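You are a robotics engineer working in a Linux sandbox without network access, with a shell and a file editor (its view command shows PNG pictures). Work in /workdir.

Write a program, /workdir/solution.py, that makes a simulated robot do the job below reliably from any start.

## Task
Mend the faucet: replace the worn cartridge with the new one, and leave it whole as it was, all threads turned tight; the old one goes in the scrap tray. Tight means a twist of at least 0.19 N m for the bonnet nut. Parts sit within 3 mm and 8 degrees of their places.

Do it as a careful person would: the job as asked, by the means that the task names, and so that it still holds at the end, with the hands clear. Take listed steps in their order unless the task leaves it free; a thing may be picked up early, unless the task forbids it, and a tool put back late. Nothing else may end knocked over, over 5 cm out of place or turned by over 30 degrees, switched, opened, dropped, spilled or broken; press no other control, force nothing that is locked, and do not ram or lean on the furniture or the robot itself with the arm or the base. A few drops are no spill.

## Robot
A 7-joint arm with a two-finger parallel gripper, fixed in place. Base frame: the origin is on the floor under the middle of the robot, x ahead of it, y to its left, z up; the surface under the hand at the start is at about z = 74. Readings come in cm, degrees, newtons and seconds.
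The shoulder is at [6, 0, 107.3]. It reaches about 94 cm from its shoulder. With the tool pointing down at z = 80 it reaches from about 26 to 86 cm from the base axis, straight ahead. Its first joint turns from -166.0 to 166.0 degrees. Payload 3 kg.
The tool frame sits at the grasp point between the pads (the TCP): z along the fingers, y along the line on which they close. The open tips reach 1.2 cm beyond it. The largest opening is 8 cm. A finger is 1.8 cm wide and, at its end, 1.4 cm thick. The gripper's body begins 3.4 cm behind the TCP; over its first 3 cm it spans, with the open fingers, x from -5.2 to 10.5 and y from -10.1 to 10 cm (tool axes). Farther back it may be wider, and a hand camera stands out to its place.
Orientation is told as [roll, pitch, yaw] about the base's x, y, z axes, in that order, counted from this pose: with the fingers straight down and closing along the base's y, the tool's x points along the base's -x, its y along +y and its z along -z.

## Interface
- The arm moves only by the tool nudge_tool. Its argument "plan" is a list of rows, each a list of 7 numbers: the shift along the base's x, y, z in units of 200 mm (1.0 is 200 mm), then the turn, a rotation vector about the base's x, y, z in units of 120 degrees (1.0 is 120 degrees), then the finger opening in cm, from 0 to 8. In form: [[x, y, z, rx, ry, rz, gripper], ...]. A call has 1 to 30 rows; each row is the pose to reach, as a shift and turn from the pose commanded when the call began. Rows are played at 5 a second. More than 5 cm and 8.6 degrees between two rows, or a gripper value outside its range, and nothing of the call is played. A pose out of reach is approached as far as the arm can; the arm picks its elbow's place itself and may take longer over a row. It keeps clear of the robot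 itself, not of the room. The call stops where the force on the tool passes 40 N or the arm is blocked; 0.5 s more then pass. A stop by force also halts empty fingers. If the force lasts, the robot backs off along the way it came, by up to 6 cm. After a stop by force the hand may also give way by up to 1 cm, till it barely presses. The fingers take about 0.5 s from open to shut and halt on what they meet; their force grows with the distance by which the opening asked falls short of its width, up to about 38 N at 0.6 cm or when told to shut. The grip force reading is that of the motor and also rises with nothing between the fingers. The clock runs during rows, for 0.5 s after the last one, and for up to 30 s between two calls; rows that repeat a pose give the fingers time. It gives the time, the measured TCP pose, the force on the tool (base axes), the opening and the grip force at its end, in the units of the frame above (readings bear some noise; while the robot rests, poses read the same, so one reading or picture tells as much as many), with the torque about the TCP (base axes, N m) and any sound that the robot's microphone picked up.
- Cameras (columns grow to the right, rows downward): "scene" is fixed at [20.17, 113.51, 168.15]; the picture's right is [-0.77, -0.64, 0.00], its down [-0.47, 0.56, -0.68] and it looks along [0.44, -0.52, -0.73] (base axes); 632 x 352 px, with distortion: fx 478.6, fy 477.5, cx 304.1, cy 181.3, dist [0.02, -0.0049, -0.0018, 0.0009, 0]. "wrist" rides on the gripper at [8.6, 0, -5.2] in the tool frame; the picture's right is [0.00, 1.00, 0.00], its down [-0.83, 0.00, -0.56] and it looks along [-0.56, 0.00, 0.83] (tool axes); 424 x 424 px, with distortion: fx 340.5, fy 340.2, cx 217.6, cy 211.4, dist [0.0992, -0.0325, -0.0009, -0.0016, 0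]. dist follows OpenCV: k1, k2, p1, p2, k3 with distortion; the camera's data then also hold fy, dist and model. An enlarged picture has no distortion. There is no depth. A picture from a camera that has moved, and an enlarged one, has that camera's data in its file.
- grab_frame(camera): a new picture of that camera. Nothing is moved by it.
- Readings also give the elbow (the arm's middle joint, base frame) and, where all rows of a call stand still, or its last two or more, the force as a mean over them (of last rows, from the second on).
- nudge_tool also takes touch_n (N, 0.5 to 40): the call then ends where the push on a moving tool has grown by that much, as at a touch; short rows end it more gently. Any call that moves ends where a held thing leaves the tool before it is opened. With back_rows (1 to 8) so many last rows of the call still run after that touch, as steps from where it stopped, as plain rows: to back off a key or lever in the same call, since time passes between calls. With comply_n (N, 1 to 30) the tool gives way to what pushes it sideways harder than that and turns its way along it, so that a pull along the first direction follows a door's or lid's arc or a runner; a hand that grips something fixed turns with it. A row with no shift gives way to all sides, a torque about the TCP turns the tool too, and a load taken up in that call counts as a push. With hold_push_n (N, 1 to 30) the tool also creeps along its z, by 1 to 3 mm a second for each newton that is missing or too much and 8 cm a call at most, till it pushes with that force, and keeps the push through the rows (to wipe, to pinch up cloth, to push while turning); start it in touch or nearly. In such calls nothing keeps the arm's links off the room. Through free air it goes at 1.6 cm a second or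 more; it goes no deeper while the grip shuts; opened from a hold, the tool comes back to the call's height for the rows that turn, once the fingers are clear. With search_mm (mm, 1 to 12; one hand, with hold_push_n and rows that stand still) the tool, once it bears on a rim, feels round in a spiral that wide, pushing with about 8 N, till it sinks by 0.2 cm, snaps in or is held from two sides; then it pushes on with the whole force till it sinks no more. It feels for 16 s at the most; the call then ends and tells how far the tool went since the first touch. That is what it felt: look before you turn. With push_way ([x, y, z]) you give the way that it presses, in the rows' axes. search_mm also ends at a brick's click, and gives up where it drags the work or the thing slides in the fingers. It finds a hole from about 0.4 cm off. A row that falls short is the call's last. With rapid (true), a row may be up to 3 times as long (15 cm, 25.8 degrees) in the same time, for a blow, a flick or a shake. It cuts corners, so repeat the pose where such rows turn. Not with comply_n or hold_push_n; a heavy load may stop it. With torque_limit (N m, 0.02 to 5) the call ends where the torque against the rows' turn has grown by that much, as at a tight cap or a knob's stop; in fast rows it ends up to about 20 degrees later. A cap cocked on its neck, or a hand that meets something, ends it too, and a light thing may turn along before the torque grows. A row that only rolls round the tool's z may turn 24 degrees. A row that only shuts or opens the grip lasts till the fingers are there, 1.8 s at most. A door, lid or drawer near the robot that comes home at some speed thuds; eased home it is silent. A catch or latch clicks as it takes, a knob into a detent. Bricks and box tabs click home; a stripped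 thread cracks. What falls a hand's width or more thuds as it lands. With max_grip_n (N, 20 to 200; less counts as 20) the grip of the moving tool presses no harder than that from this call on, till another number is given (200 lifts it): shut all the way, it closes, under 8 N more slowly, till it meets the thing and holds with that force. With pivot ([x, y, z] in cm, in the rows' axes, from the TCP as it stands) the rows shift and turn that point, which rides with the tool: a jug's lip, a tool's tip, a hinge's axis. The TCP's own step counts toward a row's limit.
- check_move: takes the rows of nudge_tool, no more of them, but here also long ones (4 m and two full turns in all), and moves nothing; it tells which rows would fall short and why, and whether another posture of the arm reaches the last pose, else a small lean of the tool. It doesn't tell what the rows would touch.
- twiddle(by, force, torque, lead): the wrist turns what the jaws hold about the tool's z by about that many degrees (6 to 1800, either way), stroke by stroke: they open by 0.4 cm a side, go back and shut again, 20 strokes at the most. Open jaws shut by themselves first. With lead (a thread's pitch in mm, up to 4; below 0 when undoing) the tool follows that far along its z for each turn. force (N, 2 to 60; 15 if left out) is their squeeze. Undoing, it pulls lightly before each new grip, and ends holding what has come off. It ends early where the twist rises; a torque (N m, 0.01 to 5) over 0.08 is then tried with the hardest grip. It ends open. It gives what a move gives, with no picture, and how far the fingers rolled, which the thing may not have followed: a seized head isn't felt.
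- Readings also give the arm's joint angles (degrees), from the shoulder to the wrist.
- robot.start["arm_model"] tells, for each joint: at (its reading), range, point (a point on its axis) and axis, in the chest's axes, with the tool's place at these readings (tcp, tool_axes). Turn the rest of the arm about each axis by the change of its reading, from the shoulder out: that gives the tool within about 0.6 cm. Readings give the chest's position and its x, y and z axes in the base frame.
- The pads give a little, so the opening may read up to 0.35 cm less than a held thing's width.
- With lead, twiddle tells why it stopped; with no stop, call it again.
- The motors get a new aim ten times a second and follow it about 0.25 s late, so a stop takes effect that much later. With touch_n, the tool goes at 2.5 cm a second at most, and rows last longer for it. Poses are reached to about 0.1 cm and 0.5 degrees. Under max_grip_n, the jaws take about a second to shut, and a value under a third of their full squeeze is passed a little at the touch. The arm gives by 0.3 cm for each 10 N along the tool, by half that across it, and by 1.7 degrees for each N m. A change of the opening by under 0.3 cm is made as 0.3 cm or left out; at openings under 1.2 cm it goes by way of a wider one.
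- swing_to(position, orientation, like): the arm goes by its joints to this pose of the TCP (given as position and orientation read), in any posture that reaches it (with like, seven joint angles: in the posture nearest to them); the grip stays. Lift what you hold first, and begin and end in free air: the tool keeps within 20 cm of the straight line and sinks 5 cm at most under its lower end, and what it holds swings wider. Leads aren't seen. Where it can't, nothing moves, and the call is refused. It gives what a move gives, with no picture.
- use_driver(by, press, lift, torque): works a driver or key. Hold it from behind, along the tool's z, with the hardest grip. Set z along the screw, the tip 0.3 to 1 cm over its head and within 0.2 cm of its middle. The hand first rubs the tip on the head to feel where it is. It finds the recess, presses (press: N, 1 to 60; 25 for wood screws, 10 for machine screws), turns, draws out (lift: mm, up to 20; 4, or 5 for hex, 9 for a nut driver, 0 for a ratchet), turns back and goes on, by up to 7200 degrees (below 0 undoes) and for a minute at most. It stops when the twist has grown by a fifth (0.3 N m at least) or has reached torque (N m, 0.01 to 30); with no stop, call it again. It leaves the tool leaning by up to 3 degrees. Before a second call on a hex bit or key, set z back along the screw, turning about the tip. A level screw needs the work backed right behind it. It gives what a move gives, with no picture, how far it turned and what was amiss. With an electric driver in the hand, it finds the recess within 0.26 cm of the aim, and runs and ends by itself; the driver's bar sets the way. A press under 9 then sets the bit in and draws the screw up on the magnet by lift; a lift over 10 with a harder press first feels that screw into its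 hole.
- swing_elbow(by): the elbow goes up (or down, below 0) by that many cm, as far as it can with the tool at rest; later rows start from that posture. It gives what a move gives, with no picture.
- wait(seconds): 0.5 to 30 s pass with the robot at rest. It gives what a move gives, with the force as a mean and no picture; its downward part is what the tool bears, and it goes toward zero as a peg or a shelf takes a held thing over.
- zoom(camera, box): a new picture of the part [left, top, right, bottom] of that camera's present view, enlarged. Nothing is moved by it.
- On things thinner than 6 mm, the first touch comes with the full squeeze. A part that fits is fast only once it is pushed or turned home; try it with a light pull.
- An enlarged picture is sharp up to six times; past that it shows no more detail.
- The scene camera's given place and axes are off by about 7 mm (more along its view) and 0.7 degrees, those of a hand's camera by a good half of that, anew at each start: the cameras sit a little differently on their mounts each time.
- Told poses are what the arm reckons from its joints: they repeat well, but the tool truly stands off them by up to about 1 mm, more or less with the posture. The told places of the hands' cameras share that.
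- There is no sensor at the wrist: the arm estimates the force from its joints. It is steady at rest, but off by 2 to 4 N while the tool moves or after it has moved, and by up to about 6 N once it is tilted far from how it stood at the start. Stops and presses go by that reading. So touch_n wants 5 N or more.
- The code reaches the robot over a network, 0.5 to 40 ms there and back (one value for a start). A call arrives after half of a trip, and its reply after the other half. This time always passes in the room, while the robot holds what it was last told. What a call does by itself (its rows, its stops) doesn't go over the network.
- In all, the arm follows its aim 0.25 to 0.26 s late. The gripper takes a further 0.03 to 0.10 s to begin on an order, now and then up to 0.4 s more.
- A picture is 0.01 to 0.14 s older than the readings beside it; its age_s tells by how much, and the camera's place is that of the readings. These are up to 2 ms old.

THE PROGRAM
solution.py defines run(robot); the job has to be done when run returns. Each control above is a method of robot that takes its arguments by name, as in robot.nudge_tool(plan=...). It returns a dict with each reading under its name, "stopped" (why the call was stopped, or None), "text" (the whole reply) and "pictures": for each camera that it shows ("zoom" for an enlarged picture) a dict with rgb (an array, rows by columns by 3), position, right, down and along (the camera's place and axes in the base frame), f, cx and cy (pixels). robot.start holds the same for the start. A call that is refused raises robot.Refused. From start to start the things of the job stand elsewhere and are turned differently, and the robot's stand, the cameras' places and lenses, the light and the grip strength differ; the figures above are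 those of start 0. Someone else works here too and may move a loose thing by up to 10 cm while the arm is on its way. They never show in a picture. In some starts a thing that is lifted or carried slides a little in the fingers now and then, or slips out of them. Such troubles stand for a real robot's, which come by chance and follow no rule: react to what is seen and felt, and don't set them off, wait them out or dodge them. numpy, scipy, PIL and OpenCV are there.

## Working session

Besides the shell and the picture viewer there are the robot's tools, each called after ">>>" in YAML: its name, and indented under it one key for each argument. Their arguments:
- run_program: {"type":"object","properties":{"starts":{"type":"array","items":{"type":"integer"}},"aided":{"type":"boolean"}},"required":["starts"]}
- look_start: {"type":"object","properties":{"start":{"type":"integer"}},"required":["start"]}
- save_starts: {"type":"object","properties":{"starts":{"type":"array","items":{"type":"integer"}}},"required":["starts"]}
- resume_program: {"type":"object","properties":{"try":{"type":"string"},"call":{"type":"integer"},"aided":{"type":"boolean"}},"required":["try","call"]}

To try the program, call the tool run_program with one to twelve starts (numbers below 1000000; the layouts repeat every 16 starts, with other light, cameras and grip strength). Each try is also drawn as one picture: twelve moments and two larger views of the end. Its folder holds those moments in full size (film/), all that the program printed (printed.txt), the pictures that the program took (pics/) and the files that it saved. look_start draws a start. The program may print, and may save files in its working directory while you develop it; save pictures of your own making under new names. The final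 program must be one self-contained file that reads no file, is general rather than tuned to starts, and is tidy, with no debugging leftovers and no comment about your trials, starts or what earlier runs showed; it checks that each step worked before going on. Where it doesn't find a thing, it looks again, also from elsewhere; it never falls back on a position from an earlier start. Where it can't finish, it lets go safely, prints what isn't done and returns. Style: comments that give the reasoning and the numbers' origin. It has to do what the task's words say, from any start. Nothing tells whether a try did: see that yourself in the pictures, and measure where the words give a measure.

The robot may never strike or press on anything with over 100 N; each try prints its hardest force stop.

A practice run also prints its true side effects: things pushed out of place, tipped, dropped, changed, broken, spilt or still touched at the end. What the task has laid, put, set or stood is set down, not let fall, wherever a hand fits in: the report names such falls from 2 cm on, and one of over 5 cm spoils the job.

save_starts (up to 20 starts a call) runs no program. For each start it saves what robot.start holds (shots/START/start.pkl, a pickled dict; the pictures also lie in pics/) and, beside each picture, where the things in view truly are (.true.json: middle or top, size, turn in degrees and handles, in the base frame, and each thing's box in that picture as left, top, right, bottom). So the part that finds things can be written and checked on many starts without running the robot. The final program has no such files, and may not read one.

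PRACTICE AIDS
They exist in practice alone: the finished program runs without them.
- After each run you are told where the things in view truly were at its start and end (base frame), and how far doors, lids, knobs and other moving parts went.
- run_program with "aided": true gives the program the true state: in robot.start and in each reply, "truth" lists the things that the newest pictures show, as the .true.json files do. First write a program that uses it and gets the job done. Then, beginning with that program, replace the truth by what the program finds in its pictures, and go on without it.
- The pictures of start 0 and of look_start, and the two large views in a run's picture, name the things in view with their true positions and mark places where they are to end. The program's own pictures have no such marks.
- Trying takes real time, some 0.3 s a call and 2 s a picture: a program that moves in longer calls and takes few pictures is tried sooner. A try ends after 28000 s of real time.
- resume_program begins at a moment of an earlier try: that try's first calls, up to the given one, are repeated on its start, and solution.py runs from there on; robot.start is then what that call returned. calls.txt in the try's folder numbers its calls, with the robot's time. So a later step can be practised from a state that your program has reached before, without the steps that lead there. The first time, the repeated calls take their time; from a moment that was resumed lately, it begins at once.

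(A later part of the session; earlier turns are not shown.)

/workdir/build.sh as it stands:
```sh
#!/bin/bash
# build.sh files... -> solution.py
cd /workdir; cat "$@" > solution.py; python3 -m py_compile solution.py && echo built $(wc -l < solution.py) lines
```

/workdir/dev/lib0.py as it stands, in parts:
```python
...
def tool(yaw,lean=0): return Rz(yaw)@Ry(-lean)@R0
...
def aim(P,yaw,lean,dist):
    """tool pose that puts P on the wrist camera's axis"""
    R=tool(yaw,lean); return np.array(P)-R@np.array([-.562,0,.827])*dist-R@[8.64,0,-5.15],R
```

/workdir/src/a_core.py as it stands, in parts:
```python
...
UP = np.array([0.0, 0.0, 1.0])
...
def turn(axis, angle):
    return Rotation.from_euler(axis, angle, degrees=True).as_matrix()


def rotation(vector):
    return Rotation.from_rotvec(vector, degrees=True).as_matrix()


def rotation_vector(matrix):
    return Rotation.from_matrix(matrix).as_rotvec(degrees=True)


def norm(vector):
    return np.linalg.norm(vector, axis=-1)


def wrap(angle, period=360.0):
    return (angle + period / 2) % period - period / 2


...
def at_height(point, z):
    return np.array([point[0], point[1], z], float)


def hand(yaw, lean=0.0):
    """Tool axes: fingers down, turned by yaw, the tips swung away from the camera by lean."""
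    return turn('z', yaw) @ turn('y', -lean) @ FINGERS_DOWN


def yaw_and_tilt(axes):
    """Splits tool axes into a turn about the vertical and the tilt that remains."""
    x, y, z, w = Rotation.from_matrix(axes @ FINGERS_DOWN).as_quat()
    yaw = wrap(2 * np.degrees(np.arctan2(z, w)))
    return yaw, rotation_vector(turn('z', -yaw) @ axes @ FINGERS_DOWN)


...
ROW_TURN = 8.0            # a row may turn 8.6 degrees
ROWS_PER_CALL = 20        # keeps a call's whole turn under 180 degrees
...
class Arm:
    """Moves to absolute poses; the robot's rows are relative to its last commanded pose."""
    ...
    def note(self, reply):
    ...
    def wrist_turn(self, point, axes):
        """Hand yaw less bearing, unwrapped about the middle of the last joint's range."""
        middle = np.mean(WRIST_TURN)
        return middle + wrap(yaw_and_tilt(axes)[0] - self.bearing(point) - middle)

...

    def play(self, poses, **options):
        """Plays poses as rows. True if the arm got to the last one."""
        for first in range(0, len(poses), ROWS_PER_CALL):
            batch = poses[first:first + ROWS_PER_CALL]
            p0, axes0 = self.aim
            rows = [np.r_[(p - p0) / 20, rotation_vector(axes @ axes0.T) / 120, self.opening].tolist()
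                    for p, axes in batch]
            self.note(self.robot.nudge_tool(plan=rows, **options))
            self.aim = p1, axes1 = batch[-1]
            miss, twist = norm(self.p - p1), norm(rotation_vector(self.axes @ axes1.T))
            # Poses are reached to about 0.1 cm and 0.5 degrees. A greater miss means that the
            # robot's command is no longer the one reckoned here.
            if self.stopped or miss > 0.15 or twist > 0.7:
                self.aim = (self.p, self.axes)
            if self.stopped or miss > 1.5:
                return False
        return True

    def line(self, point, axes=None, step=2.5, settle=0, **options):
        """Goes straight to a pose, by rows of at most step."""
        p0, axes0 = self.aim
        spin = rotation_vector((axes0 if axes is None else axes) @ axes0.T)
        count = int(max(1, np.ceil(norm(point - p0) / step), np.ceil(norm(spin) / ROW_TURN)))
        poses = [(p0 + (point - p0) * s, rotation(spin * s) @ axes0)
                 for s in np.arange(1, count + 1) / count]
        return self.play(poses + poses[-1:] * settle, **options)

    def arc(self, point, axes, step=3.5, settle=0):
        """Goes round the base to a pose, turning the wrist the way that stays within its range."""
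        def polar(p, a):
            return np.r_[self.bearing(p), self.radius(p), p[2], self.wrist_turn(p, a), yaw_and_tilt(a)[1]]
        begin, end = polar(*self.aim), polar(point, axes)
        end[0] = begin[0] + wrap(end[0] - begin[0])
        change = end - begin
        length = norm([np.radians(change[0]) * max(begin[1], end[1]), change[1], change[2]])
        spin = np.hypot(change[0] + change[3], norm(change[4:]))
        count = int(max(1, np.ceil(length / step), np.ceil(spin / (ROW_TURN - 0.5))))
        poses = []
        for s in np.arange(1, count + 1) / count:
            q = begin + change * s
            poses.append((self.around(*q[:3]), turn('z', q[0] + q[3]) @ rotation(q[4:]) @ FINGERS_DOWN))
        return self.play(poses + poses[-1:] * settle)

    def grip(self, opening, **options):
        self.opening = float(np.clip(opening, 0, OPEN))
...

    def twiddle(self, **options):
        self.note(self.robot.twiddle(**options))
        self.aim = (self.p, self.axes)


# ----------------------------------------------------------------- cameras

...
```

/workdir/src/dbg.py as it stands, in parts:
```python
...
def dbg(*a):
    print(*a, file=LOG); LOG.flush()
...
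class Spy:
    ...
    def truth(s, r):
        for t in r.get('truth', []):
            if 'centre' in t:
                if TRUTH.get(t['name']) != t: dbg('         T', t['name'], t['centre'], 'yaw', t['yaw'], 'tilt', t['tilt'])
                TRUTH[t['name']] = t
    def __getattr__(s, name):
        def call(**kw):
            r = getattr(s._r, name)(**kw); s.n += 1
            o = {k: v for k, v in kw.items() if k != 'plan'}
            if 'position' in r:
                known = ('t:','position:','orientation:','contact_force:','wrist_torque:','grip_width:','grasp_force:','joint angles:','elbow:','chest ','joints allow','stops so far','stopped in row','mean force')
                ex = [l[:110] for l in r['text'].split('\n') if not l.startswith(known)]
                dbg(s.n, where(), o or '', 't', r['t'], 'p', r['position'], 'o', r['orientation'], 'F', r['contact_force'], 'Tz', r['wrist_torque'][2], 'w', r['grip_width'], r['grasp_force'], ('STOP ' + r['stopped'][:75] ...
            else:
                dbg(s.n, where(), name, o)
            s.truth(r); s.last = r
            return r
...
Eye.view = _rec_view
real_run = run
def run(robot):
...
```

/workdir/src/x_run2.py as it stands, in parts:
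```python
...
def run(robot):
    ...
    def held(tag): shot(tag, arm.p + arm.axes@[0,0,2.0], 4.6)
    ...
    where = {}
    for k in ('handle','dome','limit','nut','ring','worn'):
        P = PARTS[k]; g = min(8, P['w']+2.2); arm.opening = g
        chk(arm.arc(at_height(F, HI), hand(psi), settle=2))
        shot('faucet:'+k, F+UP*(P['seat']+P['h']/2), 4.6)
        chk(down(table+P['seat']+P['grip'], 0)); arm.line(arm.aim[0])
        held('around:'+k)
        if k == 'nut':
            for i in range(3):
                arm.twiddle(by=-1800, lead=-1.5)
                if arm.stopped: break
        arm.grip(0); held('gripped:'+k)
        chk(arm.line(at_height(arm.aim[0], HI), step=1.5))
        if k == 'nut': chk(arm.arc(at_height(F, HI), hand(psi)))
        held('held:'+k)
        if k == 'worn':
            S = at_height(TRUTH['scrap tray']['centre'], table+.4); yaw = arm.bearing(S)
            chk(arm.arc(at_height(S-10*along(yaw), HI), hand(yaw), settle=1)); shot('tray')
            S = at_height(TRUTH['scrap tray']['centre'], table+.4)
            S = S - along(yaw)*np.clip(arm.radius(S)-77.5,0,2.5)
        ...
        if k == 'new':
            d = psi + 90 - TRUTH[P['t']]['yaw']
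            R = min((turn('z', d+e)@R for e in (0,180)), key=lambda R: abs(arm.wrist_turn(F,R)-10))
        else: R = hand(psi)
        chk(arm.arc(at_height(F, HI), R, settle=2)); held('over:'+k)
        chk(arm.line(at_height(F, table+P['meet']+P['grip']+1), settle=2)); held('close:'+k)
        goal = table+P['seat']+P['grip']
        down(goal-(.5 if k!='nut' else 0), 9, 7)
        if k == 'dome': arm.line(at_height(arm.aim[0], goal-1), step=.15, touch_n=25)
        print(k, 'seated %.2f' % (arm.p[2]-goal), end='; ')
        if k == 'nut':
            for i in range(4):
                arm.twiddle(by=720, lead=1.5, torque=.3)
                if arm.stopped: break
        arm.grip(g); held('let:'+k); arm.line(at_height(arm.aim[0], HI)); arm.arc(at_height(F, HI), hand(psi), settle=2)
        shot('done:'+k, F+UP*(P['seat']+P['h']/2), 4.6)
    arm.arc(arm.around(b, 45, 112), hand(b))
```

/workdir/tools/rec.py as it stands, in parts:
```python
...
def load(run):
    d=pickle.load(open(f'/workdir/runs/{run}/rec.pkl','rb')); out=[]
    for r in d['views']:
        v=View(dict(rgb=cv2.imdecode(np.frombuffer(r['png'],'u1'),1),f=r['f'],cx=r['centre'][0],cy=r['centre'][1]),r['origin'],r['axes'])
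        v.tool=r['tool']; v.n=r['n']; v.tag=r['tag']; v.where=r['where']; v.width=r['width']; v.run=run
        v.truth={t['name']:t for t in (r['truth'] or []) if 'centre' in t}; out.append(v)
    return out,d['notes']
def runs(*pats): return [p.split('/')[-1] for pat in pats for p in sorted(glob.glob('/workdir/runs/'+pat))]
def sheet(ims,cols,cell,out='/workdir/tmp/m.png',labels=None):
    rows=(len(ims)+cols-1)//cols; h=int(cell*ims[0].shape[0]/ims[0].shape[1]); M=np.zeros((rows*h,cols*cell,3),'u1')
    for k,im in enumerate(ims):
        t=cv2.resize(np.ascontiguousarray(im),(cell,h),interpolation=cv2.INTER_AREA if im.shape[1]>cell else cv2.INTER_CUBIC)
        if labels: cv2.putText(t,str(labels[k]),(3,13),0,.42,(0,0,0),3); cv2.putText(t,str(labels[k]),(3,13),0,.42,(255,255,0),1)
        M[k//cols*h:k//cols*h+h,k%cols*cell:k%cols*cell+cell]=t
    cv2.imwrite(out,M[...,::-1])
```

>>> resume_program:
  try: "022_start48"
  call: 99

```text
start 48: the program ran to its end; ended at 162 s after 43 calls; force stops 0; side effects: faucet nut is still touched; picture: runs/023_start48/film.png
truly, at the start (base frame, cm): new cartridge middle [73.1, 33.8, 78.1], turned 94.0 degrees; faucet handle middle [61.4, 50.0, 93.2], turned -90.0 degrees; trim dome middle [65.0, 50.0, 88.7], turned -90.0 degrees; scrap tray top [53.7, 34.6, 74.4], turned 100.0 degrees
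truly, at the end (base frame, cm): new cartridge middle [73.1, 33.8, 78.1], turned 94.0 degrees; pressure ring middle [65.0, 50.0, 89.5], turned -90.0 degrees; limit ring middle [66.0, 20.1, 74.4], turned -90.0 degrees; faucet handle middle [37.4, 60.1, 75.3], turned -90.0 degrees; bonnet nut middle [65.0, 50.0, 88.0], turned -50.0 degrees; trim dome middle [37.9, 45.1, 77.2], turned -90.0 degrees; worn cartridge middle [65.0, 49.9, 89.8], turned -90.0 degrees; scrap tray top [53.7, 34.6, 74.4], turned 100.0 degrees; scrap tray middle [53.7, 34.6, 75.5], turned 100.0 degrees
40.7
open- yaw-10 z90.60 T-0.02 F-0,-1,1 
open+ yaw-0 z90.64 T0.02 F-0,-1,0 
grip yaw-0 z90.64 T0.02 F-1,-1,1 
u yaw3 z90.64 T-0.41 F-2,-2,1 
u yaw7 z90.64 T-0.26 F-1,-3,1 
u yaw12 z90.64 T-0.40 F0,-2,1 
u yaw15 z90.65 T-0.36 F1,-2,1 
u yaw19 z90.65 T-0.22 F1,-2,1 
u yaw24 z90.65 T-0.06 F1,-1,1 
u yaw28 z90.65 T-0.03 F0,-2,1 
u yaw32 z90.65 T-0.04 F1,-1,1 
u30 yaw62 z90.66 T0.03 F-1,-1,0 
b30 yaw32 z90.65 T-0.08 F1,-0,1 
t yaw28 z90.65 T-0.06 F-0,-0,0 
t yaw24 z90.65 T0.05 F0,-1,1 
t yaw20 z90.65 T0.14 F0,-2,1 
t yaw16 z90.65 T0.25 F0,-2,0 
t yaw12 z90.64 T0.16 F-0,-2,0 
t yaw8 z90.64 T0.23 F-0,-1,0 
t yaw4 z90.64 T0.28 F-0,-1,1 
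t yaw0 z90.64 T0.40 F0,-2,0 
t yaw-3 z90.64 T0.44 F0,-2,1 
t yaw-8 z90.64 T0.20 F1,-0,1 
t yaw-12 z90.64 T0.30 F1,0,2 
t yaw-15 z90.64 T0.80 F1,-0,2 
t yaw-19 z90.64 T0.56 F0,1,2 
t yaw-23 z90.64 T0.39 F-0,0,2 
t yaw-27 z90.63 T0.41 F-0,0,2 
t yaw-31 z90.63 T0.41 F-0,-0,2 
open yaw-32 z90.63 T-0.08 F-0,-1,2 
open- yaw-40 z90.64 T-0.12 F-0,-1,1 
open+ yaw0 z90.58 T-0.05 F-1,-1,1 
grip yaw0 z90.58 T-0.04 F-1,-1,1 
u yaw3 z90.59 T-0.38 F-1,-1,1 
u yaw7 z90.59 T-0.35 F-1,-1,1 
u yaw11 z90.59 T-0.29 F-1,-2,2 
u yaw16 z90.59 T-0.27 F-1,-1,2 
u yaw20 z90.59 T-0.22 F-0,-1,2 
u yaw24 z90.59 T-0.10 F3,2,1 
u yaw28 z90.59 T-0.03 F3,2,2 
u yaw32 z90.60 T-0.09 F3,3,2 
u yaw36 z90.60 T-0.09 F4,3,2 
u yaw40 z90.60 T-0.02 F4,2,2
```

```bash
cd /workdir && python3 - <<'E'
s=open('src/a_core.py').read()
old=s[s.index("    def play(self"):s.index("    def line(self")]
new='''    def play(self, poses, **options):
        """Plays poses as rows. True if the arm got to the last one."""
        for first in range(0, len(poses), ROWS_PER_CALL):
            batch = poses[first:first + ROWS_PER_CALL]
            p0, axes0 = self.aim
            rows = [np.r_[(p - p0) / 20, rotation_vector(axes @ axes0.T) / 120, self.opening].tolist()
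                    for p, axes in batch]
            self.note(self.robot.nudge_tool(plan=rows, **options))
            self.aim = batch[-1]
            if self.stopped or 'out of reach' in self.text:
                way = batch[-1][0] - p0
                if 'touch_n' in options and "row's line" in (self.stopped or ''):
                    # After a touch the command stays on the straight line that was being followed.
                    self.aim = (p0 + way * ((self.p - p0) @ way) / (way @ way), batch[-1][1])
                else:
                    self.aim = (self.p, self.axes)
                return False
        return True

    def trust_readings(self, share):
        """Moves the reckoned command toward the reading. In free air the two differ only by the
        arm's scatter of about 0.06, so a share of a quarter averages that out and stops drift."""
        p, axes = self.aim
        if norm(self.p - p) > 0.3:
            share = 1.0
        self.aim = (p + share * (self.p - p), rotation(share * rotation_vector(self.axes @ axes.T)) @ axes)

'''
s=s.replace(old,new)
s=s.replace('''        return self.play(poses + poses[-1:] * settle)

    def grip''','''        arrived = self.play(poses + poses[-1:] * settle)
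        self.trust_readings(0.25)
        return arrived

    def grip''')
old=s[s.index("    def twiddle(self"):s.index("# ----------------------------------------------------------------- cameras")]
s=s.replace(old,'''    def roll(self, angle, rise=0.0, step=ROW_TURN, **options):
        """Turns the hand about the vertical, rising steadily as it goes."""
        p, axes = self.aim
        count = int(np.ceil(abs(angle) / step))
        return self.play([(p + rise * s * UP, turn('z', angle * s) @ axes)
                          for s in np.arange(1, count + 1) / count], **options)


''')
open('src/a_core.py','w').write(s)

s=open('src/x_run2.py').read()
old=s[s.index("            for i in range(3):\n                arm.twiddle(by=-1800"):s.index("        arm.grip(0); held('gripped:'+k)")]
s=s.replace(old,'''            for i in range(9):
                arm.opening = g; arm.arc(at_height(F, table+16.7), hand(b-70)); arm.grip(0)
                if i == 0:
                    for j in range(8): arm.roll(4)
                    arm.roll(208, .1)
                else: arm.roll(240, .1)
                if i >= 3:
                    z = arm.p[2]; ok = arm.line(arm.aim[0]+UP*1.0, step=.1, touch_n=7); dbg('   pull', i, ok, arm.p[2]-z)
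                    if ok: break
                    arm.line(at_height(arm.aim[0], z))
                arm.grip(g)
''')
old=s[s.index("            for i in range(4):\n                arm.twiddle(by=720"):s.index("        arm.grip(g); held('let:'+k)")]
s=s.replace(old,'''            for i in range(9):
                arm.grip(g); arm.arc(at_height(F, table+16.8), hand(b+170)); arm.grip(0); arm.line(arm.aim[0]-.08*UP)
                if not arm.roll(-240, -.1, torque_limit=.2): break
            print('strokes', i, round(arm.wrist_turn(arm.p, arm.axes)), end='; ')
            arm.grip(g); arm.arc(at_height(F, table+16.7), hand(psi+60)); arm.roll(-10); t0 = arm.torque[2]; arm.grip(0); T = []
            for j in range(12):
                arm.roll(-4); T.append(arm.torque[2]-t0)
                if j >= 2 and np.mean(T[-3:]) > .36: break
            print('T', np.round(T, 2), end='; ')
''')
s=s.replace("        if k == 'dome': arm.line(at_height(arm.aim[0], goal-1), step=.15, touch_n=25)\n",
'''        if k == 'dome':
            for j in range(12):
                arm.line(arm.aim[0]-.2*UP, step=.1)
                if 'snap' in arm.text or arm.force[2] > 32: break
            print('snap' in arm.text, arm.force[2], end=' '); arm.line(at_height(arm.aim[0], arm.p[2]))
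''')
s=s.replace("print(k, 'seated %.2f' % (arm.p[2]-goal), end='; ')","print(k, '%.2f' % (arm.p[2]-goal), end='; ')")
open('src/x_run2.py','w').write(s)
s=open('src/dbg.py').read()
s=s.replace("'o', r['orientation'],","'o', r['orientation'], 'e', (np.round(np.array(r['position'])-(ARM[0].aim[0]+20*np.array(kw['plan'][-1][:3])),2) if 'plan' in kw else ''),")
s=s.replace("real_run = run","ARM = []\n_init = Arm.__init__\ndef _i(self, robot): _init(self, robot); ARM.append(self)\nArm.__init__ = _i\nreal_run = run")
open('src/dbg.py','w').write(s)
E
./build.sh src/a_core.py src/b_find.py src/c_table.py src/x_run2.py src/dbg.py
```

```text
built 641 lines
```

>>> run_program:
  starts: [49,50,51,52,53,54,55,56,57,58,59,60]
  aided: true

```text
start 49: the program ran to its end; ended at 346 s after 243 calls; force stops 0; side effects: none; picture: runs/024_start49/film.png
truly, at the start (base frame, cm): new cartridge middle [29.7, 50.8, 78.1], turned 50.0 degrees; faucet handle middle [20.0, 66.4, 93.2], turned 0.0 degrees; trim dome middle [20.0, 70.0, 88.7], turned 0.0 degrees; scrap tray top [35.9, 64.0, 74.4], turned -2.0 degrees
truly, at the end (base frame, cm): new cartridge middle [20.0, 70.0, 89.8], turned 1.0 degrees; pressure ring middle [-11.8, 53.2, 74.4], turned -42.0 degrees; limit ring middle [-10.9, 68.1, 74.4], turned 0.0 degrees; faucet handle middle [4.0, 57.4, 75.3], turned 0.0 degrees; bonnet nut middle [45.0, 48.0, 76.4], turned -41.0 degrees; trim dome middle [16.0, 42.0, 77.2], turned 0.0 degrees; worn cartridge middle [35.9, 63.9, 78.5], turned -29.0 degrees; scrap tray top [35.9, 64.0, 74.4], turned -2.0 degrees
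new 0.04; STOP taken:ring stopped in row 9: the held thing left the tool; the commanded pose is now the measured one [-11.98  52.97  91.22] 2.57
Traceback (most recent call last):
  File "solution.py", line 636, in run
    real_run(spy)
    ~~~~~~~~^^^^^
  File "solution.py", line 555, in run
    chk(arm.line(at_height(arm.aim[0], HI-2), step=2))
    ~~~^^^^^^^^^^^^^^^^^^^^^^^^^^^^^^^^^^^^^^^^^^^^^^^
  File "solution.py", line 490, in chk
    raise Trouble('stop')
<run_path>.Trouble: stop

start 50: the program ran to its end; ended at 275 s after 190 calls; force stops 0; side effects: faucet worn was dropped, not set down; picture: runs/024_start50/film.png
truly, at the start (base frame, cm): new cartridge middle [60.7, 14.9, 78.1], turned 143.0 degrees; faucet handle middle [61.4, 35.0, 93.2], turned -90.0 degrees; trim dome middle [65.0, 35.0, 88.7], turned -90.0 degrees; scrap tray top [66.0, 2.0, 74.4], turned -90.0 degrees
truly, at the end (base frame, cm): new cartridge middle [60.7, 14.9, 78.1], turned 143.0 degrees; limit ring middle [37.0, 35.0, 74.4], turned -90.0 degrees; faucet handle middle [49.4, 51.1, 75.3], turned -90.0 degrees; bonnet nut middle [49.0, 4.0, 76.4], turned -171.0 degrees; trim dome middle [46.0, 21.0, 77.2], turned -90.0 degrees; worn cartridge middle [81.9, 31.2, 75.7], turned -98.0 degrees; scrap tray top [66.0, 2.0, 74.4], turned -90.0 degrees; leaflet middle [94.3, 52.4, 87.3], turned -97.0 degrees; scrap tray middle [66.0, 2.0, 75.5], turned -90.0 degrees
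STOP gripped:worn stopped in row 6: the held thing left the tool; the commanded pose is now the measured one [64.99 34.93 98.38] 0.0
Traceback (most recent call last):
  File "solution.py", line 636, in run
    real_run(spy)
    ~~~~~~~~^^^^^
  File "solution.py", line 515, in run
    chk(arm.line(at_height(arm.aim[0], HI), step=1.5))
    ~~~^^^^^^^^^^^^^^^^^^^^^^^^^^^^^^^^^^^^^^^^^^^^^^^
  File "solution.py", line 490, in chk
    raise Trouble('stop')
<run_path>.Trouble: stop

start 51: the program ran to its end; ended at 363 s after 259 calls; force stops 0; side effects: none; picture: runs/024_start51/film.png
truly, at the start (base frame, cm): new cartridge middle [62.4, 30.1, 78.1], turned -74.0 degrees; faucet handle middle [54.0, 46.9, 93.2], turned -45.0 degrees; trim dome middle [56.6, 49.5, 88.7], turned -45.0 degrees; scrap tray top [80.6, 26.9, 74.4], turned -45.0 degrees
truly, at the end (base frame, cm): new cartridge middle [56.6, 49.5, 89.8], turned -45.0 degrees; limit ring middle [33.0, 36.1, 74.4], turned -45.0 degrees; faucet handle middle [39.5, 54.5, 75.3], turned -45.0 degrees; bonnet nut middle [33.9, 63.9, 76.4], turned -94.0 degrees; trim dome middle [47.0, 25.0, 77.2], turned -45.0 degrees; worn cartridge middle [79.0, 26.3, 78.5], turned -70.0 degrees; scrap tray top [80.6, 26.9, 74.4], turned -45.0 degrees; leaflet middle [63.3, 89.1, 87.3], turned -43.0 degrees
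new 0.00; ring -0.09; STOP nearfull:nut stopped in row 12: the force on the tool changed by as much as was asked; the commanded pose now lies on the row's line, as far along as the tool got [29.1  66.04 79.86] 6.87
Traceback (most recent call last):
  File "solution.py", line 636, in run
    real_run(spy)
    ~~~~~~~~^^^^^
  File "solution.py", line 550, in run
    chk(down(table+P['grip'], 0)); held('low:'+k)
    ~~~^^^^^^^^^^^^^^^^^^^^^^^^^^
  File "solution.py", line 490, in chk
    raise Trouble('stop')
<run_path>.Trouble: stop

start 52: the program ran to its end; ended at 526 s after 375 calls; force stops 0; side effects: none; picture: runs/024_start52/film.png
truly, at the start (base frame, cm): new cartridge middle [75.0, 35.0, 78.1], turned 143.0 degrees; faucet handle middle [61.4, 45.0, 93.2], turned -90.0 degrees; trim dome middle [65.0, 45.0, 88.7], turned -90.0 degrees; scrap tray top [66.0, 12.0, 74.4], turned -90.0 degrees
truly, at the end (base frame, cm): new cartridge middle [66.3, 47.1, 88.1], turned 118.0 degrees; pressure ring middle [55.7, 46.7, 74.4], turned 37.0 degrees; limit ring middle [95.4, 57.6, 74.4], turned -67.0 degrees; faucet handle middle [39.4, 46.3, 75.3], turned -138.0 degrees; bonnet nut middle [44.7, 57.2, 76.4], turned -79.0 degrees; trim dome middle [45.8, 38.4, 76.8], turned -59.0 degrees; worn cartridge middle [66.0, 12.0, 78.5], turned -79.0 degrees; scrap tray top [66.0, 12.0, 74.4], turned -90.0 degrees
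new 1.06; ring 2.58; nut 4.24; strokes 1 -27; T [-0.04 -0.16 -0.05 -0.11 -0.02 -0.06 -0.08 -0.03 -0.12 -0.17 -0.15 -0.16]; limit -0.49; False 33.9 dome 3.53; handle -0.50;

start 53: the program ran to its end; ended at 492 s after 354 calls; force stops 0; side effects: none; picture: runs/024_start53/film.png
truly, at the start (base frame, cm): new cartridge middle [18.8, 62.4, 78.1], turned -89.0 degrees; faucet handle middle [0.0, 66.4, 93.2], turned 0.0 degrees; trim dome middle [0.0, 70.0, 88.7], turned 0.0 degrees; scrap tray top [33.0, 71.0, 74.4], turned 0.0 degrees
truly, at the end (base frame, cm): faucet handle middle [-11.6, 64.2, 75.3], turned 9.0 degrees; trim dome middle [0.0, 70.0, 88.7], turned 0.0 degrees; worn cartridge middle [32.9, 70.9, 78.5], turned -20.0 degrees; scrap tray top [33.0, 71.0, 74.4], turned 0.0 degrees; leaflet middle [-18.2, 94.1, 87.3], turned -7.0 degrees
new 0.05; ring 0.01; nut 1.00; strokes 0 10; T [0.15 0.29 0.14 0.19 0.14 0.11 0.18 0.31 0.24 0.22 0.17 0.09]; limit 0.10; True 18.1 dome 0.01; STOP nearfull:handle stopped in row 19: the force on the tool changed by as much as was asked; the commanded pose now lies on the row's line, as far along as the tool got [-16.15  60.9   76.97] 6.21
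Traceback (most recent call last):
  File "solution.py", line 636, in run
    real_run(spy)
    ~~~~~~~~^^^^^
  File "solution.py", line 550, in run
    chk(down(table+P['grip'], 0)); held('low:'+k)
    ~~~^^^^^^^^^^^^^^^^^^^^^^^^^^
  File "solution.py", line 490, in chk
    raise Trouble('stop')
<run_path>.Trouble: stop

start 54: the program ran to its end; ended at 518 s after 373 calls; force stops 0; side effects: none; picture: runs/024_start54/film.png
truly, at the start (base frame, cm): new cartridge middle [12.7, 78.9, 78.1], turned 106.0 degrees; faucet handle middle [0.0, 66.4, 93.2], turned 0.0 degrees; trim dome middle [0.0, 70.0, 88.7], turned 0.0 degrees; scrap tray top [33.0, 71.0, 74.4], turned 0.0 degrees
truly, at the end (base frame, cm): faucet handle middle [0.0, 66.4, 93.3], turned 0.0 degrees; trim dome middle [0.0, 70.0, 88.7], turned 0.0 degrees; worn cartridge middle [33.0, 71.0, 78.5], turned -21.0 degrees; scrap tray top [33.0, 71.0, 74.4], turned 0.0 degrees
new -0.06; ring 0.07; nut 0.57; strokes 0 143; T [0.05 0.04 0.18 0.12 0.11 0.14 0.09 0.02 0.09 0.19 0.14 0.11]; MOVED LOW limit [0.4 6.9 0. ]
limit 0.00; True 25.7 dome 0.04; handle 0.22;

start 55: the program ran to its end; ended at 561 s after 379 calls; force stops 0; side effects: none; picture: runs/024_start55/film.png
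truly, at the start (base frame, cm): new cartridge middle [54.3, 23.0, 78.1], turned -60.0 degrees; faucet handle middle [61.4, 40.0, 93.2], turned -90.0 degrees; trim dome middle [65.0, 40.0, 88.7], turned -90.0 degrees; scrap tray top [66.0, 7.0, 74.4], turned -90.0 degrees
truly, at the end (base frame, cm): faucet handle middle [44.2, 49.3, 75.6], turned 23.0 degrees; trim dome middle [65.0, 40.0, 88.7], turned -90.0 degrees; worn cartridge middle [66.0, 7.0, 78.5], turned -78.0 degrees
new 0.02; ring 0.04; nut 0.49; strokes 4 64; T [0.26 0.27 0.34 0.51]; limit 0.31; True 23.6 dome -0.04; STOP taken:handle stopped in row 7: the held thing left the tool; the commanded pose is now the measured one [48.98 55.1  87.57] 0.0
Traceback (most recent call last):
  File "solution.py", line 636, in run
    real_run(spy)
    ~~~~~~~~^^^^^
  File "solution.py", line 555, in run
    chk(arm.line(at_height(arm.aim[0], HI-2), step=2))
    ~~~^^^^^^^^^^^^^^^^^^^^^^^^^^^^^^^^^^^^^^^^^^^^^^^
  File "solution.py", line 490, in chk
    raise Trouble('stop')
<run_path>.Trouble: stop

start 56: the program ran to its end; ended at 257 s after 173 calls; force stops 0; side effects: none; picture: runs/024_start56/film.png
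truly, at the start (base frame, cm): new cartridge middle [61.1, 48.6, 78.1], turned -154.0 degrees; faucet handle middle [46.9, 54.0, 93.2], turned -45.0 degrees; trim dome middle [49.5, 56.6, 88.7], turned -45.0 degrees; scrap tray top [73.5, 33.9, 74.4], turned -45.0 degrees
truly, at the end (base frame, cm): pressure ring middle [24.7, 67.0, 74.4], turned -103.0 degrees; limit ring middle [26.1, 42.1, 74.4], turned -46.0 degrees; faucet handle middle [31.6, 60.6, 75.3], turned -45.0 degrees; bonnet nut middle [35.1, 30.1, 76.4], turned -102.0 degrees; trim dome middle [51.2, 36.1, 77.2], turned -45.0 degrees; worn cartridge middle [49.5, 56.6, 89.8], turned -45.0 degrees; leaflet middle [55.3, 88.1, 87.3], turned -61.0 degrees
STOP held:ring stopped in row 10: the held thing left the tool; the commanded pose is now the measured one [21.28 67.45 98.22] 0.0
Traceback (most recent call last):
  File "solution.py", line 636, in run
    real_run(spy)
    ~~~~~~~~^^^^^
  File "solution.py", line 526, in run
    chk(arm.arc(at_height(S, HI-2), hand(yaw))); chk(arm.line(at_height(S, S[2]+P['grip']+2))); held('carried:'+k)
    ~~~^^^^^^^^^^^^^^^^^^^^^^^^^^^^^^^^^^^^^^^^
  File "solution.py", line 490, in chk
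    raise Trouble('stop')
<run_path>.Trouble: stop

start 57: the program ran to its end; ended at 514 s after 367 calls; force stops 0; side effects: none; picture: runs/024_start57/film.png
truly, at the start (base frame, cm): new cartridge middle [68.5, 32.4, 78.1], turned 165.0 degrees; faucet handle middle [61.4, 45.0, 93.2], turned -90.0 degrees; trim dome middle [65.0, 45.0, 88.7], turned -90.0 degrees; scrap tray top [66.0, 12.0, 74.4], turned -90.0 degrees
truly, at the end (base frame, cm): faucet handle middle [61.4, 45.0, 93.3], turned -90.0 degrees; trim dome middle [65.0, 45.0, 88.7], turned -90.0 degrees; worn cartridge middle [66.1, 12.0, 78.5], turned -86.0 degrees; scrap tray top [66.0, 12.0, 74.4], turned -90.0 degrees
new -0.03; ring -0.03; nut 0.47; strokes 0 75; T [-0.01  0.01  0.03  0.05 -0.06 -0.08  0.13  0.13  0.1   0.06  0.06  0.2 ]; limit -0.01; True 25.7 dome 0.01; handle 0.16;

start 58: the program ran to its end; ended at 82 s after 73 calls; force stops 0; side effects: none; picture: runs/024_start58/film.png
truly, at the start (base frame, cm): new cartridge middle [82.6, 31.4, 78.1], turned -119.0 degrees; faucet handle middle [66.4, 45.0, 93.2], turned -90.0 degrees; trim dome middle [70.0, 45.0, 88.7], turned -90.0 degrees; scrap tray top [71.0, 12.0, 74.4], turned -90.0 degrees
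truly, at the end (base frame, cm): new cartridge middle [82.6, 31.4, 78.1], turned -119.0 degrees; limit ring middle [70.0, 45.0, 91.5], turned -90.0 degrees; faucet handle middle [63.5, 29.0, 75.3], turned -90.0 degrees; bonnet nut middle [70.0, 45.0, 88.0], turned -90.0 degrees; trim dome middle [70.0, 45.0, 88.8], turned -91.0 degrees; worn cartridge middle [70.0, 45.0, 89.8], turned -90.0 degrees; scrap tray top [71.0, 12.0, 74.4], turned -90.0 degrees; leaflet middle [94.7, 66.1, 87.3], turned -98.0 degrees; scrap tray middle [71.0, 12.0, 75.5], turned -90.0 degrees
STOP gripped:dome stopped in row 7: the held thing left the tool; the commanded pose is now the measured one [70.02 45.04 99.93] 0.0
Traceback (most recent call last):
  File "solution.py", line 636, in run
    real_run(spy)
    ~~~~~~~~^^^^^
  File "solution.py", line 515, in run
    chk(arm.line(at_height(arm.aim[0], HI), step=1.5))
    ~~~^^^^^^^^^^^^^^^^^^^^^^^^^^^^^^^^^^^^^^^^^^^^^^^
  File "solution.py", line 490, in chk
    raise Trouble('stop')
<run_path>.Trouble: stop

start 59: the program ran to its end; ended at 523 s after 368 calls; force stops 0; side effects: none; picture: runs/024_start59/film.png
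truly, at the start (base frame, cm): new cartridge middle [58.2, 40.5, 78.1], turned 43.0 degrees; faucet handle middle [61.4, 45.0, 93.2], turned -90.0 degrees; trim dome middle [65.0, 45.0, 88.7], turned -90.0 degrees; scrap tray top [66.0, 12.0, 74.4], turned -90.0 degrees
truly, at the end (base frame, cm): faucet handle middle [61.4, 45.0, 93.3], turned -89.0 degrees; trim dome middle [65.0, 45.0, 88.7], turned -90.0 degrees; worn cartridge middle [66.1, 12.0, 78.5], turned -78.0 degrees; scrap tray top [66.0, 12.0, 74.4], turned -90.0 degrees
new 0.16; ring 0.05; nut 0.53; strokes 0 -1; T [ 0.01 -0.05 -0.16  0.07  0.08  0.02 -0.03  0.01 -0.05  0.03 -0.08 -0.01]; limit 0.03; True 18.4 dome -0.03; handle 0.26;

start 60: the program ran to its end; ended at 339 s after 238 calls; force stops 0; side effects: none; picture: runs/024_start60/film.png
truly, at the start (base frame, cm): new cartridge middle [74.6, 26.3, 78.1], turned 135.0 degrees; faucet handle middle [66.4, 40.0, 93.2], turned -90.0 degrees; trim dome middle [70.0, 40.0, 88.7], turned -90.0 degrees; scrap tray top [71.0, 7.0, 74.4], turned -90.0 degrees
truly, at the end (base frame, cm): new cartridge middle [70.0, 40.0, 89.8], turned 90.0 degrees; pressure ring middle [35.4, 62.8, 74.4], turned -105.0 degrees; limit ring middle [42.0, 39.0, 74.4], turned -90.0 degrees; faucet handle middle [55.4, 24.1, 75.3], turned -90.0 degrees; bonnet nut middle [55.0, 8.1, 76.4], turned -168.0 degrees; trim dome middle [49.9, 54.1, 77.2], turned -90.0 degrees; worn cartridge middle [71.0, 7.1, 78.5], turned -84.0 degrees; scrap tray top [71.0, 7.0, 74.4], turned -90.0 degrees
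new -0.02; STOP taken:ring stopped in row 8: the held thing left the tool; the commanded pose is now the measured one [35.85 63.1  90.13] 0.0
Traceback (most recent call last):
  File "solution.py", line 636, in run
    real_run(spy)
    ~~~~~~~~^^^^^
  File "solution.py", line 555, in run
    chk(arm.line(at_height(arm.aim[0], HI-2), step=2))
    ~~~^^^^^^^^^^^^^^^^^^^^^^^^^^^^^^^^^^^^^^^^^^^^^^^
  File "solution.py", line 490, in chk
    raise Trouble('stop')
<run_path>.Trouble: stop
```

```bash
cd /workdir; cat > tmp/s.py <<'E'
exec(open('/workdir/tools/rec.py').read())
ims=[];lab=[]
for s in (49,50,55,56,58,60):
    V,N=load(f'024_start{s}'); L=[v for v in V if v.tag=='lost']; ims.append(L[-1].rgb); lab.append(s)
    im=cv2.imread(sorted(glob.glob(f'runs/024_start{s}/pics/*scene.png'))[-1])[...,::-1]; ims.append(im[:,140:492])
    lab.append(s)
sheet(ims,6,315,labels=lab)
E
python3 tmp/s.py; for s in 50 55; do echo == $s; tail -32 runs/024_start$s/log.txt | grep -E "^ +T|STOP|heard" | cut -c1-200 | tail -7; done; echo == 52;  grep -E "new cartridge|grasp new|STOP" runs/024_start52/log.txt | cut -c1-190 | sed -n 7,22p
```

```text
== 50
182 line  t 271.1 p [64.99, 34.93, 98.38] o [-0.1, 0.0, -0.5] e [-0.03 -0.03 -1.62] F [0.5, -0.4, 1.7] Tz -0.12 w 0.0 32.3 STOP stopped in row 6: the held thing left the tool; the commanded pose is no
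         T worn cartridge [70.4, 30.0, 82.8] yaw 178.0 tilt 157
         T worn cartridge [81.9, 31.2, 75.7] yaw -98.0 tilt 96
== 55
         T faucet handle [45.3, 55.1, 75.3] yaw -90.0 tilt 0
371 line  t 555.8 p [48.98, 55.1, 87.57] o [0.0, -0.2, 0.1] e [ -0.02   0.   -10.45] F [-0.3, 0.7, -0.9] Tz 0.06 w 0.0 26.6 STOP stopped in row 7: the held thing left the tool; the commanded pose is n
         T faucet handle [44.2, 49.3, 75.6] yaw 23.0 tilt 90
         T faucet handle [44.2, 49.3, 75.6] yaw 23.0 tilt 90
== 52
167 line<down {'touch_n': 6} t 254.0 p [55.0, -2.99, 75.52] o [0.0, 0.1, 0.3] e [0.02 0.   0.6 ] F [0.7, 1.7, 2.4] Tz 0.19 w 3.58 37.3 STOP stopped in row 8: the force on the tool changed by
188 line<down {'touch_n': 6} t 281.8 p [66.02, 12.01, 79.43] o [-0.1, 0.2, 11.5] e [0.02 0.01 0.61] F [2.8, -0.6, 2.4] Tz 0.15 w 2.3 36.6 STOP stopped in row 8: the force on the tool changed
   grasp new (1.5, 0, -15)
         T new cartridge [75.0, 35.0, 97.1] yaw 143.0 tilt 0
         T new cartridge [65.0, 45.0, 99.1] yaw 90.0 tilt 0
         T new cartridge [65.0, 45.1, 92.1] yaw 90.0 tilt 0
214 line<down {'touch_n': 7} t 314.4 p [65.01, 45.01, 91.78] o [-0.1, -0.2, -40.7] e [-0.01  0.03  1.56] F [1.1, 0.3, 4.2] Tz -0.04 w 2.3 37.4 STOP stopped in row 12: the force on the tool c
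         T new cartridge [65.0, 45.1, 90.8] yaw 87.0 tilt 0
         T new cartridge [65.7, 44.1, 90.1] yaw 90.0 tilt 20
         T new cartridge [66.0, 43.9, 90.1] yaw 88.0 tilt 26
236 line<down {'touch_n': 7} t 343.9 p [65.05, 45.0, 93.2] o [0.3, 0.1, 0.5] e [0.03 0.02 2.5 ] F [2.0, 1.1, 0.9] Tz -0.04 w 3.58 36.6 STOP stopped in row 7: the force on the tool changed by
         T new cartridge [66.1, 43.8, 90.1] yaw 88.0 tilt 28
         T new cartridge [65.9, 44.1, 90.1] yaw 90.0 tilt 24
         T new cartridge [66.8, 43.5, 89.2] yaw 80.0 tilt 59
258 line<down {'touch_n': 7} t 369.6 p [65.0, 45.04, 94.96] o [0.1, 0.0, 0.4] e [-0.02  0.06  1.88] F [1.1, -0.3, 1.0] Tz 0.01 w 4.7 37.8 STOP stopped in row 12: the force on the tool change
         T new cartridge [66.8, 43.4, 88.8] yaw 67.0 tilt 78
```

View /workdir/tmp/m.png

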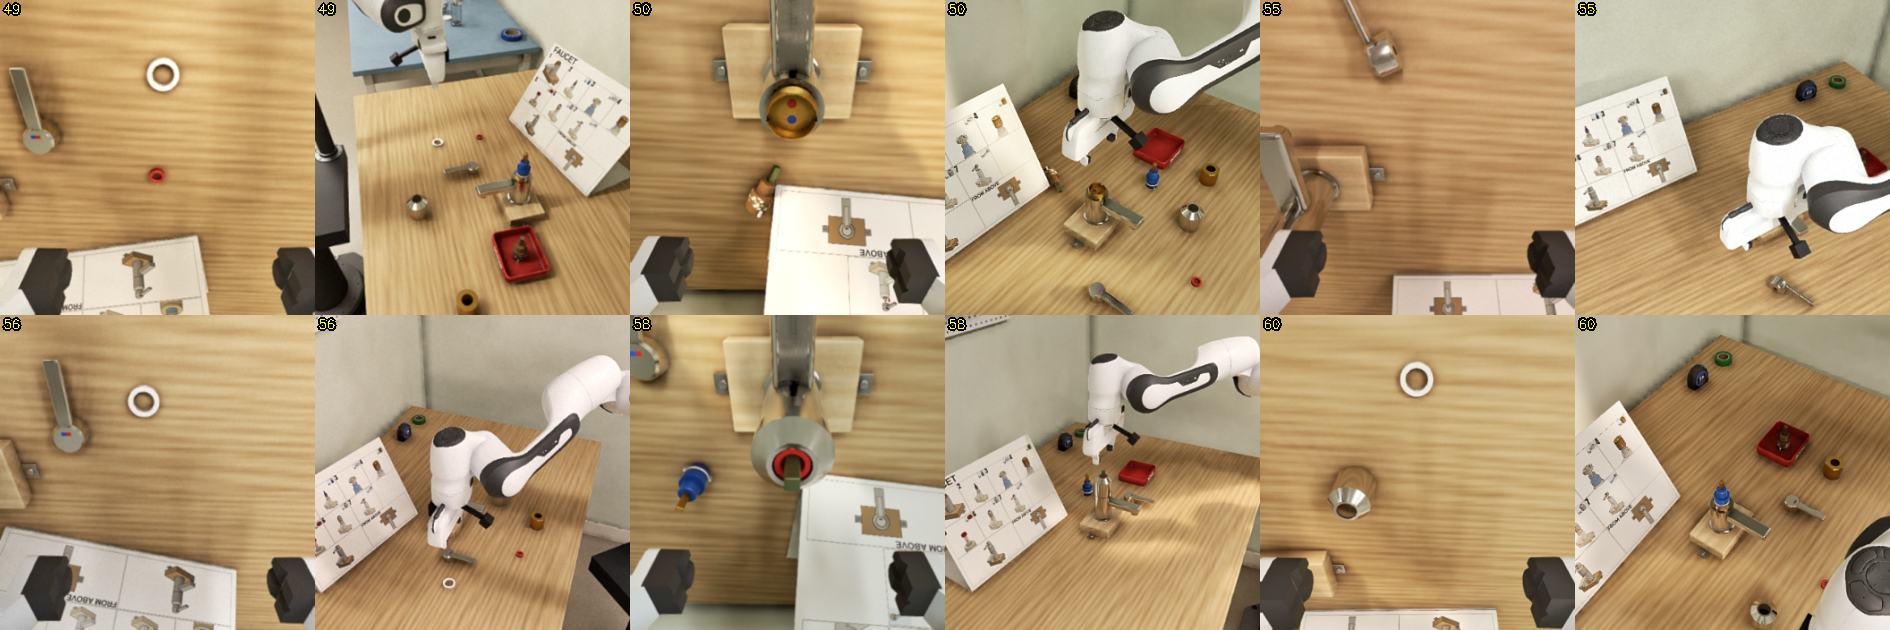

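```bash
cd /workdir; cat > tmp/s.py <<'E'
exec(open('/workdir/tools/rec.py').read())
NM=dict(handle='faucet handle',dome='trim dome',limit='limit ring',nut='bonnet nut',ring='pressure ring',worn='worn cartridge',new='new cartridge')
for r in runs('024*'):
    V,N=load(r); base={}; out=[]
    for v in V:
        if ':' not in v.tag: continue
        a,k=v.tag.split(':'); t=v.truth.get(NM[k])
        if t is None or a not in('gripped','held','carried','taken','over','close'): continue
        h=np.r_[v.tool[1].T@(np.array(t['centre'])-v.tool[0]),t['tilt'],wrap(t['yaw']-yaw_and_tilt(v.tool[1])[0])]
        if a in('gripped','taken'): base[k]=h
        elif k in base:
            d=h-base[k]; d[4]=wrap(d[4])
            if norm(d[:3])>.17 or abs(d[3])>1 or abs(d[4])>2.5: out.append(f'{v.tag} {d.round(1)}')
            base[k]=h
    print(r,out)
E
python3 tmp/s.py; for s in 53 57 59; do echo == $s; grep -B7 -A2 "torque_limit" runs/024_start$s/log.txt | grep -v "^ .*T [a-ad-z]" | cut -c1-175 | head -12; done
```

```text
024_start49 ['held:worn [ 0.  0.  0.  0. -4.]']
024_start50 []
024_start51 []
024_start52 ['held:dome [ 0.  -0.   0.1  0.  -5.1]', 'carried:limit [ -0.  -0.   0.   0. -13.]', 'close:nut [-0.2 -0.  -0.   6.   1. ]']
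024_start53 []
024_start54 ['carried:ring [-0.1  0.1 -0.1  0.   0. ]']
024_start55 ['carried:limit [ 0.  0. -0.  0. 23.]', 'carried:ring [ -0.   -0.1   0.    0.  -15. ]', 'carried:worn [ 0.1 -0.1  0.1  0.   5.1]', 'over:limit [-0.1  0.1  0.3  0.  -8.5]']
024_start56 []
024_start57 ['carried:ring [ -0.1  -0.    0.    0.  -13. ]', 'carried:worn [-0.  -0.   0.1  0.  -7.4]']
024_start58 []
024_start59 ['held:nut [-0.2  0.1  0.1 -1.  -0.3]', 'over:new [0.1 0.2 0.1 1.  0.4]']
024_start60 ['held:nut [ 0.1  0.2 -0.1  0.   3.5]', 'carried:ring [  0.1  -0.    0.1   0.  -15. ]', 'held:worn [-0.2  0.   3.7  3.   1. ]', 'carried:worn [ 0.1  0.  -0.2  2.  -1. ]']
== 53
         T bonnet nut [-0.1, 70.1, 89.0] yaw -54.0 tilt 2
263 grip  t 381.6 p [-0.04, 70.12, 91.71] o [0.0, -0.1, 90.0] e [-0.04  0.03 -0.01] F [0.8, 2.0, 1.3] Tz -0.04 w 6.89 0.1  
         T bonnet nut [0.0, 70.0, 88.4] yaw -55.0 tilt 0
264 arc  t 386.2 p [0.01, 70.08, 90.99] o [-0.1, 0.0, -124.2] e [ 0.01 -0.01  0.02] F [0.8, 1.2, -0.6] Tz 0.09 w 6.89 0.1  
265 arc  t 387.5 p [0.01, 70.08, 90.78] o [-0.1, 0.1, -94.8] e [ 0.01 -0.01 -0.04] F [-1.1, 2.2, -0.1] Tz 0.18 w 6.89 0.1  
266 grip  t 388.8 p [0.02, 70.08, 90.78] o [-0.1, 0.1, -95.0] e [ 0.02 -0.01 -0.03] F [-1.0, 2.2, -0.3] Tz 0.05 w 4.71 32.7  
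267 line  t 389.5 p [0.02, 70.08, 90.78] o [-0.1, 0.1, -95.0] e [ 0.02 -0.01  0.05] F [-0.8, 1.9, 1.9] Tz 0.06 w 4.71 33.0  
268 roll {'torque_limit': 0.2} t 395.2 p [0.02, 69.98, 90.71] o [0.0, 0.1, 104.7] e [ 0.02 -0.11  0.04] F [-0.3, 1.4, 1.0] Tz 0.16 w 4.71 33.2 STOP stopped in row 20: the torq
         T bonnet nut [0.0, 70.0, 88.4] yaw 145.0 tilt 0
269 grip  t 396.5 p [0.03, 69.98, 90.71] o [0.0, 0.1, 104.7] e [0.01 0.   0.  ] F [-0.3, 1.4, 0.5] Tz 0.2 w 6.89 0.1  
== 57
262 line<down {'touch_n': 7} t 379.9 p [64.97, 45.02, 91.1] o [0.0, -0.1, -0.4] e [0.04 0.04 0.47] F [-0.7, 0.8, 1.1] Tz -0.07 w 4.7 37.9 STOP stopped in row 15: the force on 
         T bonnet nut [65.0, 45.0, 88.4] yaw -176.0 tilt 0
263 grip  t 381.2 p [64.97, 45.02, 91.11] o [0.0, -0.1, -0.4] e [0.04 0.04 0.01] F [-1.1, 0.8, 1.3] Tz -0.06 w 6.91 0.1  
264 arc  t 385.7 p [64.93, 44.99, 90.84] o [-0.1, -0.2, 148.2] e [-0.    0.01  0.  ] F [0.6, 0.7, 1.7] Tz -0.01 w 6.91 0.0  
265 arc  t 387.9 p [64.92, 44.98, 90.71] o [-0.1, -0.1, -152.5] e [-0.01  0.   -0.02] F [0.8, -0.9, 2.1] Tz -0.02 w 6.91 0.0  
266 grip  t 389.2 p [64.9, 45.02, 90.71] o [-0.1, -0.1, -152.6] e [-0.03  0.04 -0.02] F [1.1, -0.5, 1.7] Tz -0.03 w 4.72 38.0  
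267 line  t 389.9 p [64.9, 45.02, 90.71] o [-0.1, -0.1, -152.6] e [-0.03  0.04  0.06] F [1.1, -0.7, 1.7] Tz -0.03 w 4.72 37.5  
268 roll {'torque_limit': 0.2} t 394.6 p [64.92, 45.04, 90.65] o [-0.1, 0.0, 112.5] e [-0.01  0.06  0.07] F [-1.1, -1.0, 2.1] Tz 0.22 w 4.72 38.4 STOP stopped in row 13: the t
         T bonnet nut [65.0, 45.0, 88.4] yaw 89.0 tilt 0
269 grip  t 395.9 p [64.92, 45.04, 90.65] o [-0.1, 0.0, 112.5] e [0. 0. 0.] F [-1.1, -1.4, 2.0] Tz 0.19 w 6.92 0.1  
== 59
262 line<down {'touch_n': 7} t 384.0 p [64.94, 44.98, 91.29] o [0.0, -0.1, 0.6] e [0.02 0.03 0.53] F [0.0, 0.8, -0.6] Tz 0.09 w 4.71 37.1 STOP stopped in row 14: the force on 
         T bonnet nut [65.0, 45.0, 88.4] yaw -176.0 tilt 0
263 grip  t 385.3 p [64.94, 44.98, 91.29] o [-0.1, -0.1, 0.6] e [0.02 0.03 0.  ] F [0.0, 0.1, 0.5] Tz 0.03 w 6.92 0.1  
264 arc  t 389.8 p [64.97, 44.93, 91.0] o [0.1, 0.0, 148.3] e [ 0.05 -0.02  0.02] F [-0.2, -0.8, -1.2] Tz 0.19 w 6.92 0.0  
265 arc  t 392.0 p [64.95, 44.94, 90.9] o [0.1, 0.0, -152.5] e [ 0.03 -0.01  0.04] F [-0.2, -1.1, -0.6] Tz 0.03 w 6.92 0.1  
266 grip  t 393.7 p [64.96, 44.93, 90.91] o [0.2, 0.0, -152.6] e [ 0.03 -0.02  0.04] F [0.1, -0.3, -0.2] Tz 0.01 w 4.71 36.6  
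267 line  t 394.4 p [64.96, 44.93, 90.91] o [0.2, 0.0, -152.6] e [ 0.03 -0.02  0.12] F [-0.1, -0.6, 2.1] Tz 0.04 w 4.71 37.2  
268 roll {'torque_limit': 0.2} t 401.8 p [64.92, 44.95, 90.9] o [0.0, -0.1, 47.2] e [-0.01  0.    0.17] F [-1.9, -1.8, 4.5] Tz -0.06 w 4.71 37.0  
         T bonnet nut [65.0, 45.0, 88.4] yaw 24.0 tilt 0
269 roll {'torque_limit': 0.2} t 402.9 p [64.92, 44.96, 90.9] o [-0.1, -0.1, 36.2] e [-0.01  0.01  0.21] F [0.4, -0.1, 1.6] Tz 0.02 w 4.71 37.3 STOP stopped in row 3: the torq
         T bonnet nut [65.0, 45.0, 88.4] yaw 13.0 tilt 0
270 grip  t 404.2 p [64.92, 44.96, 90.9] o [-0.1, -0.1, 36.2] e [0. 0. 0.] F [-0.9, -0.4, 0.2] Tz 0.05 w 6.92 0.1  
```

```bash
cd /workdir; grep -h "pull" runs/024*/log.txt | awk '{printf "%s %s %.2f; ", $2,$3,$4}'; cat > tmp/s.py <<'E'
exec(open('/workdir/tools/rec.py').read())
V,N=load('024_start57'); T={v.tag:v for v in V}
ks=['near:new','low:new','near:handle','nearfull:handle','near:dome','near:nut','near:ring','near:limit']
sheet([T[k].rgb for k in ks],4,480,labels=ks)
E
python3 tmp/s.py
```

```text
3 False 0.00; 4 True 1.00; 3 False 0.00; 4 True 1.02; 3 False 0.00; 4 True 1.04; 3 False 0.00; 4 True 0.96; 3 False 0.00; 4 True 1.02; 3 False 0.00; 4 True 1.03; 3 False 0.00; 4 True 1.05; 3 False 0.00; 4 True 0.95; 3 False 0.00; 4 True 1.03; 3 False 0.00; 4 True 1.04; 3 False 0.00; 4 True 1.01; 
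```

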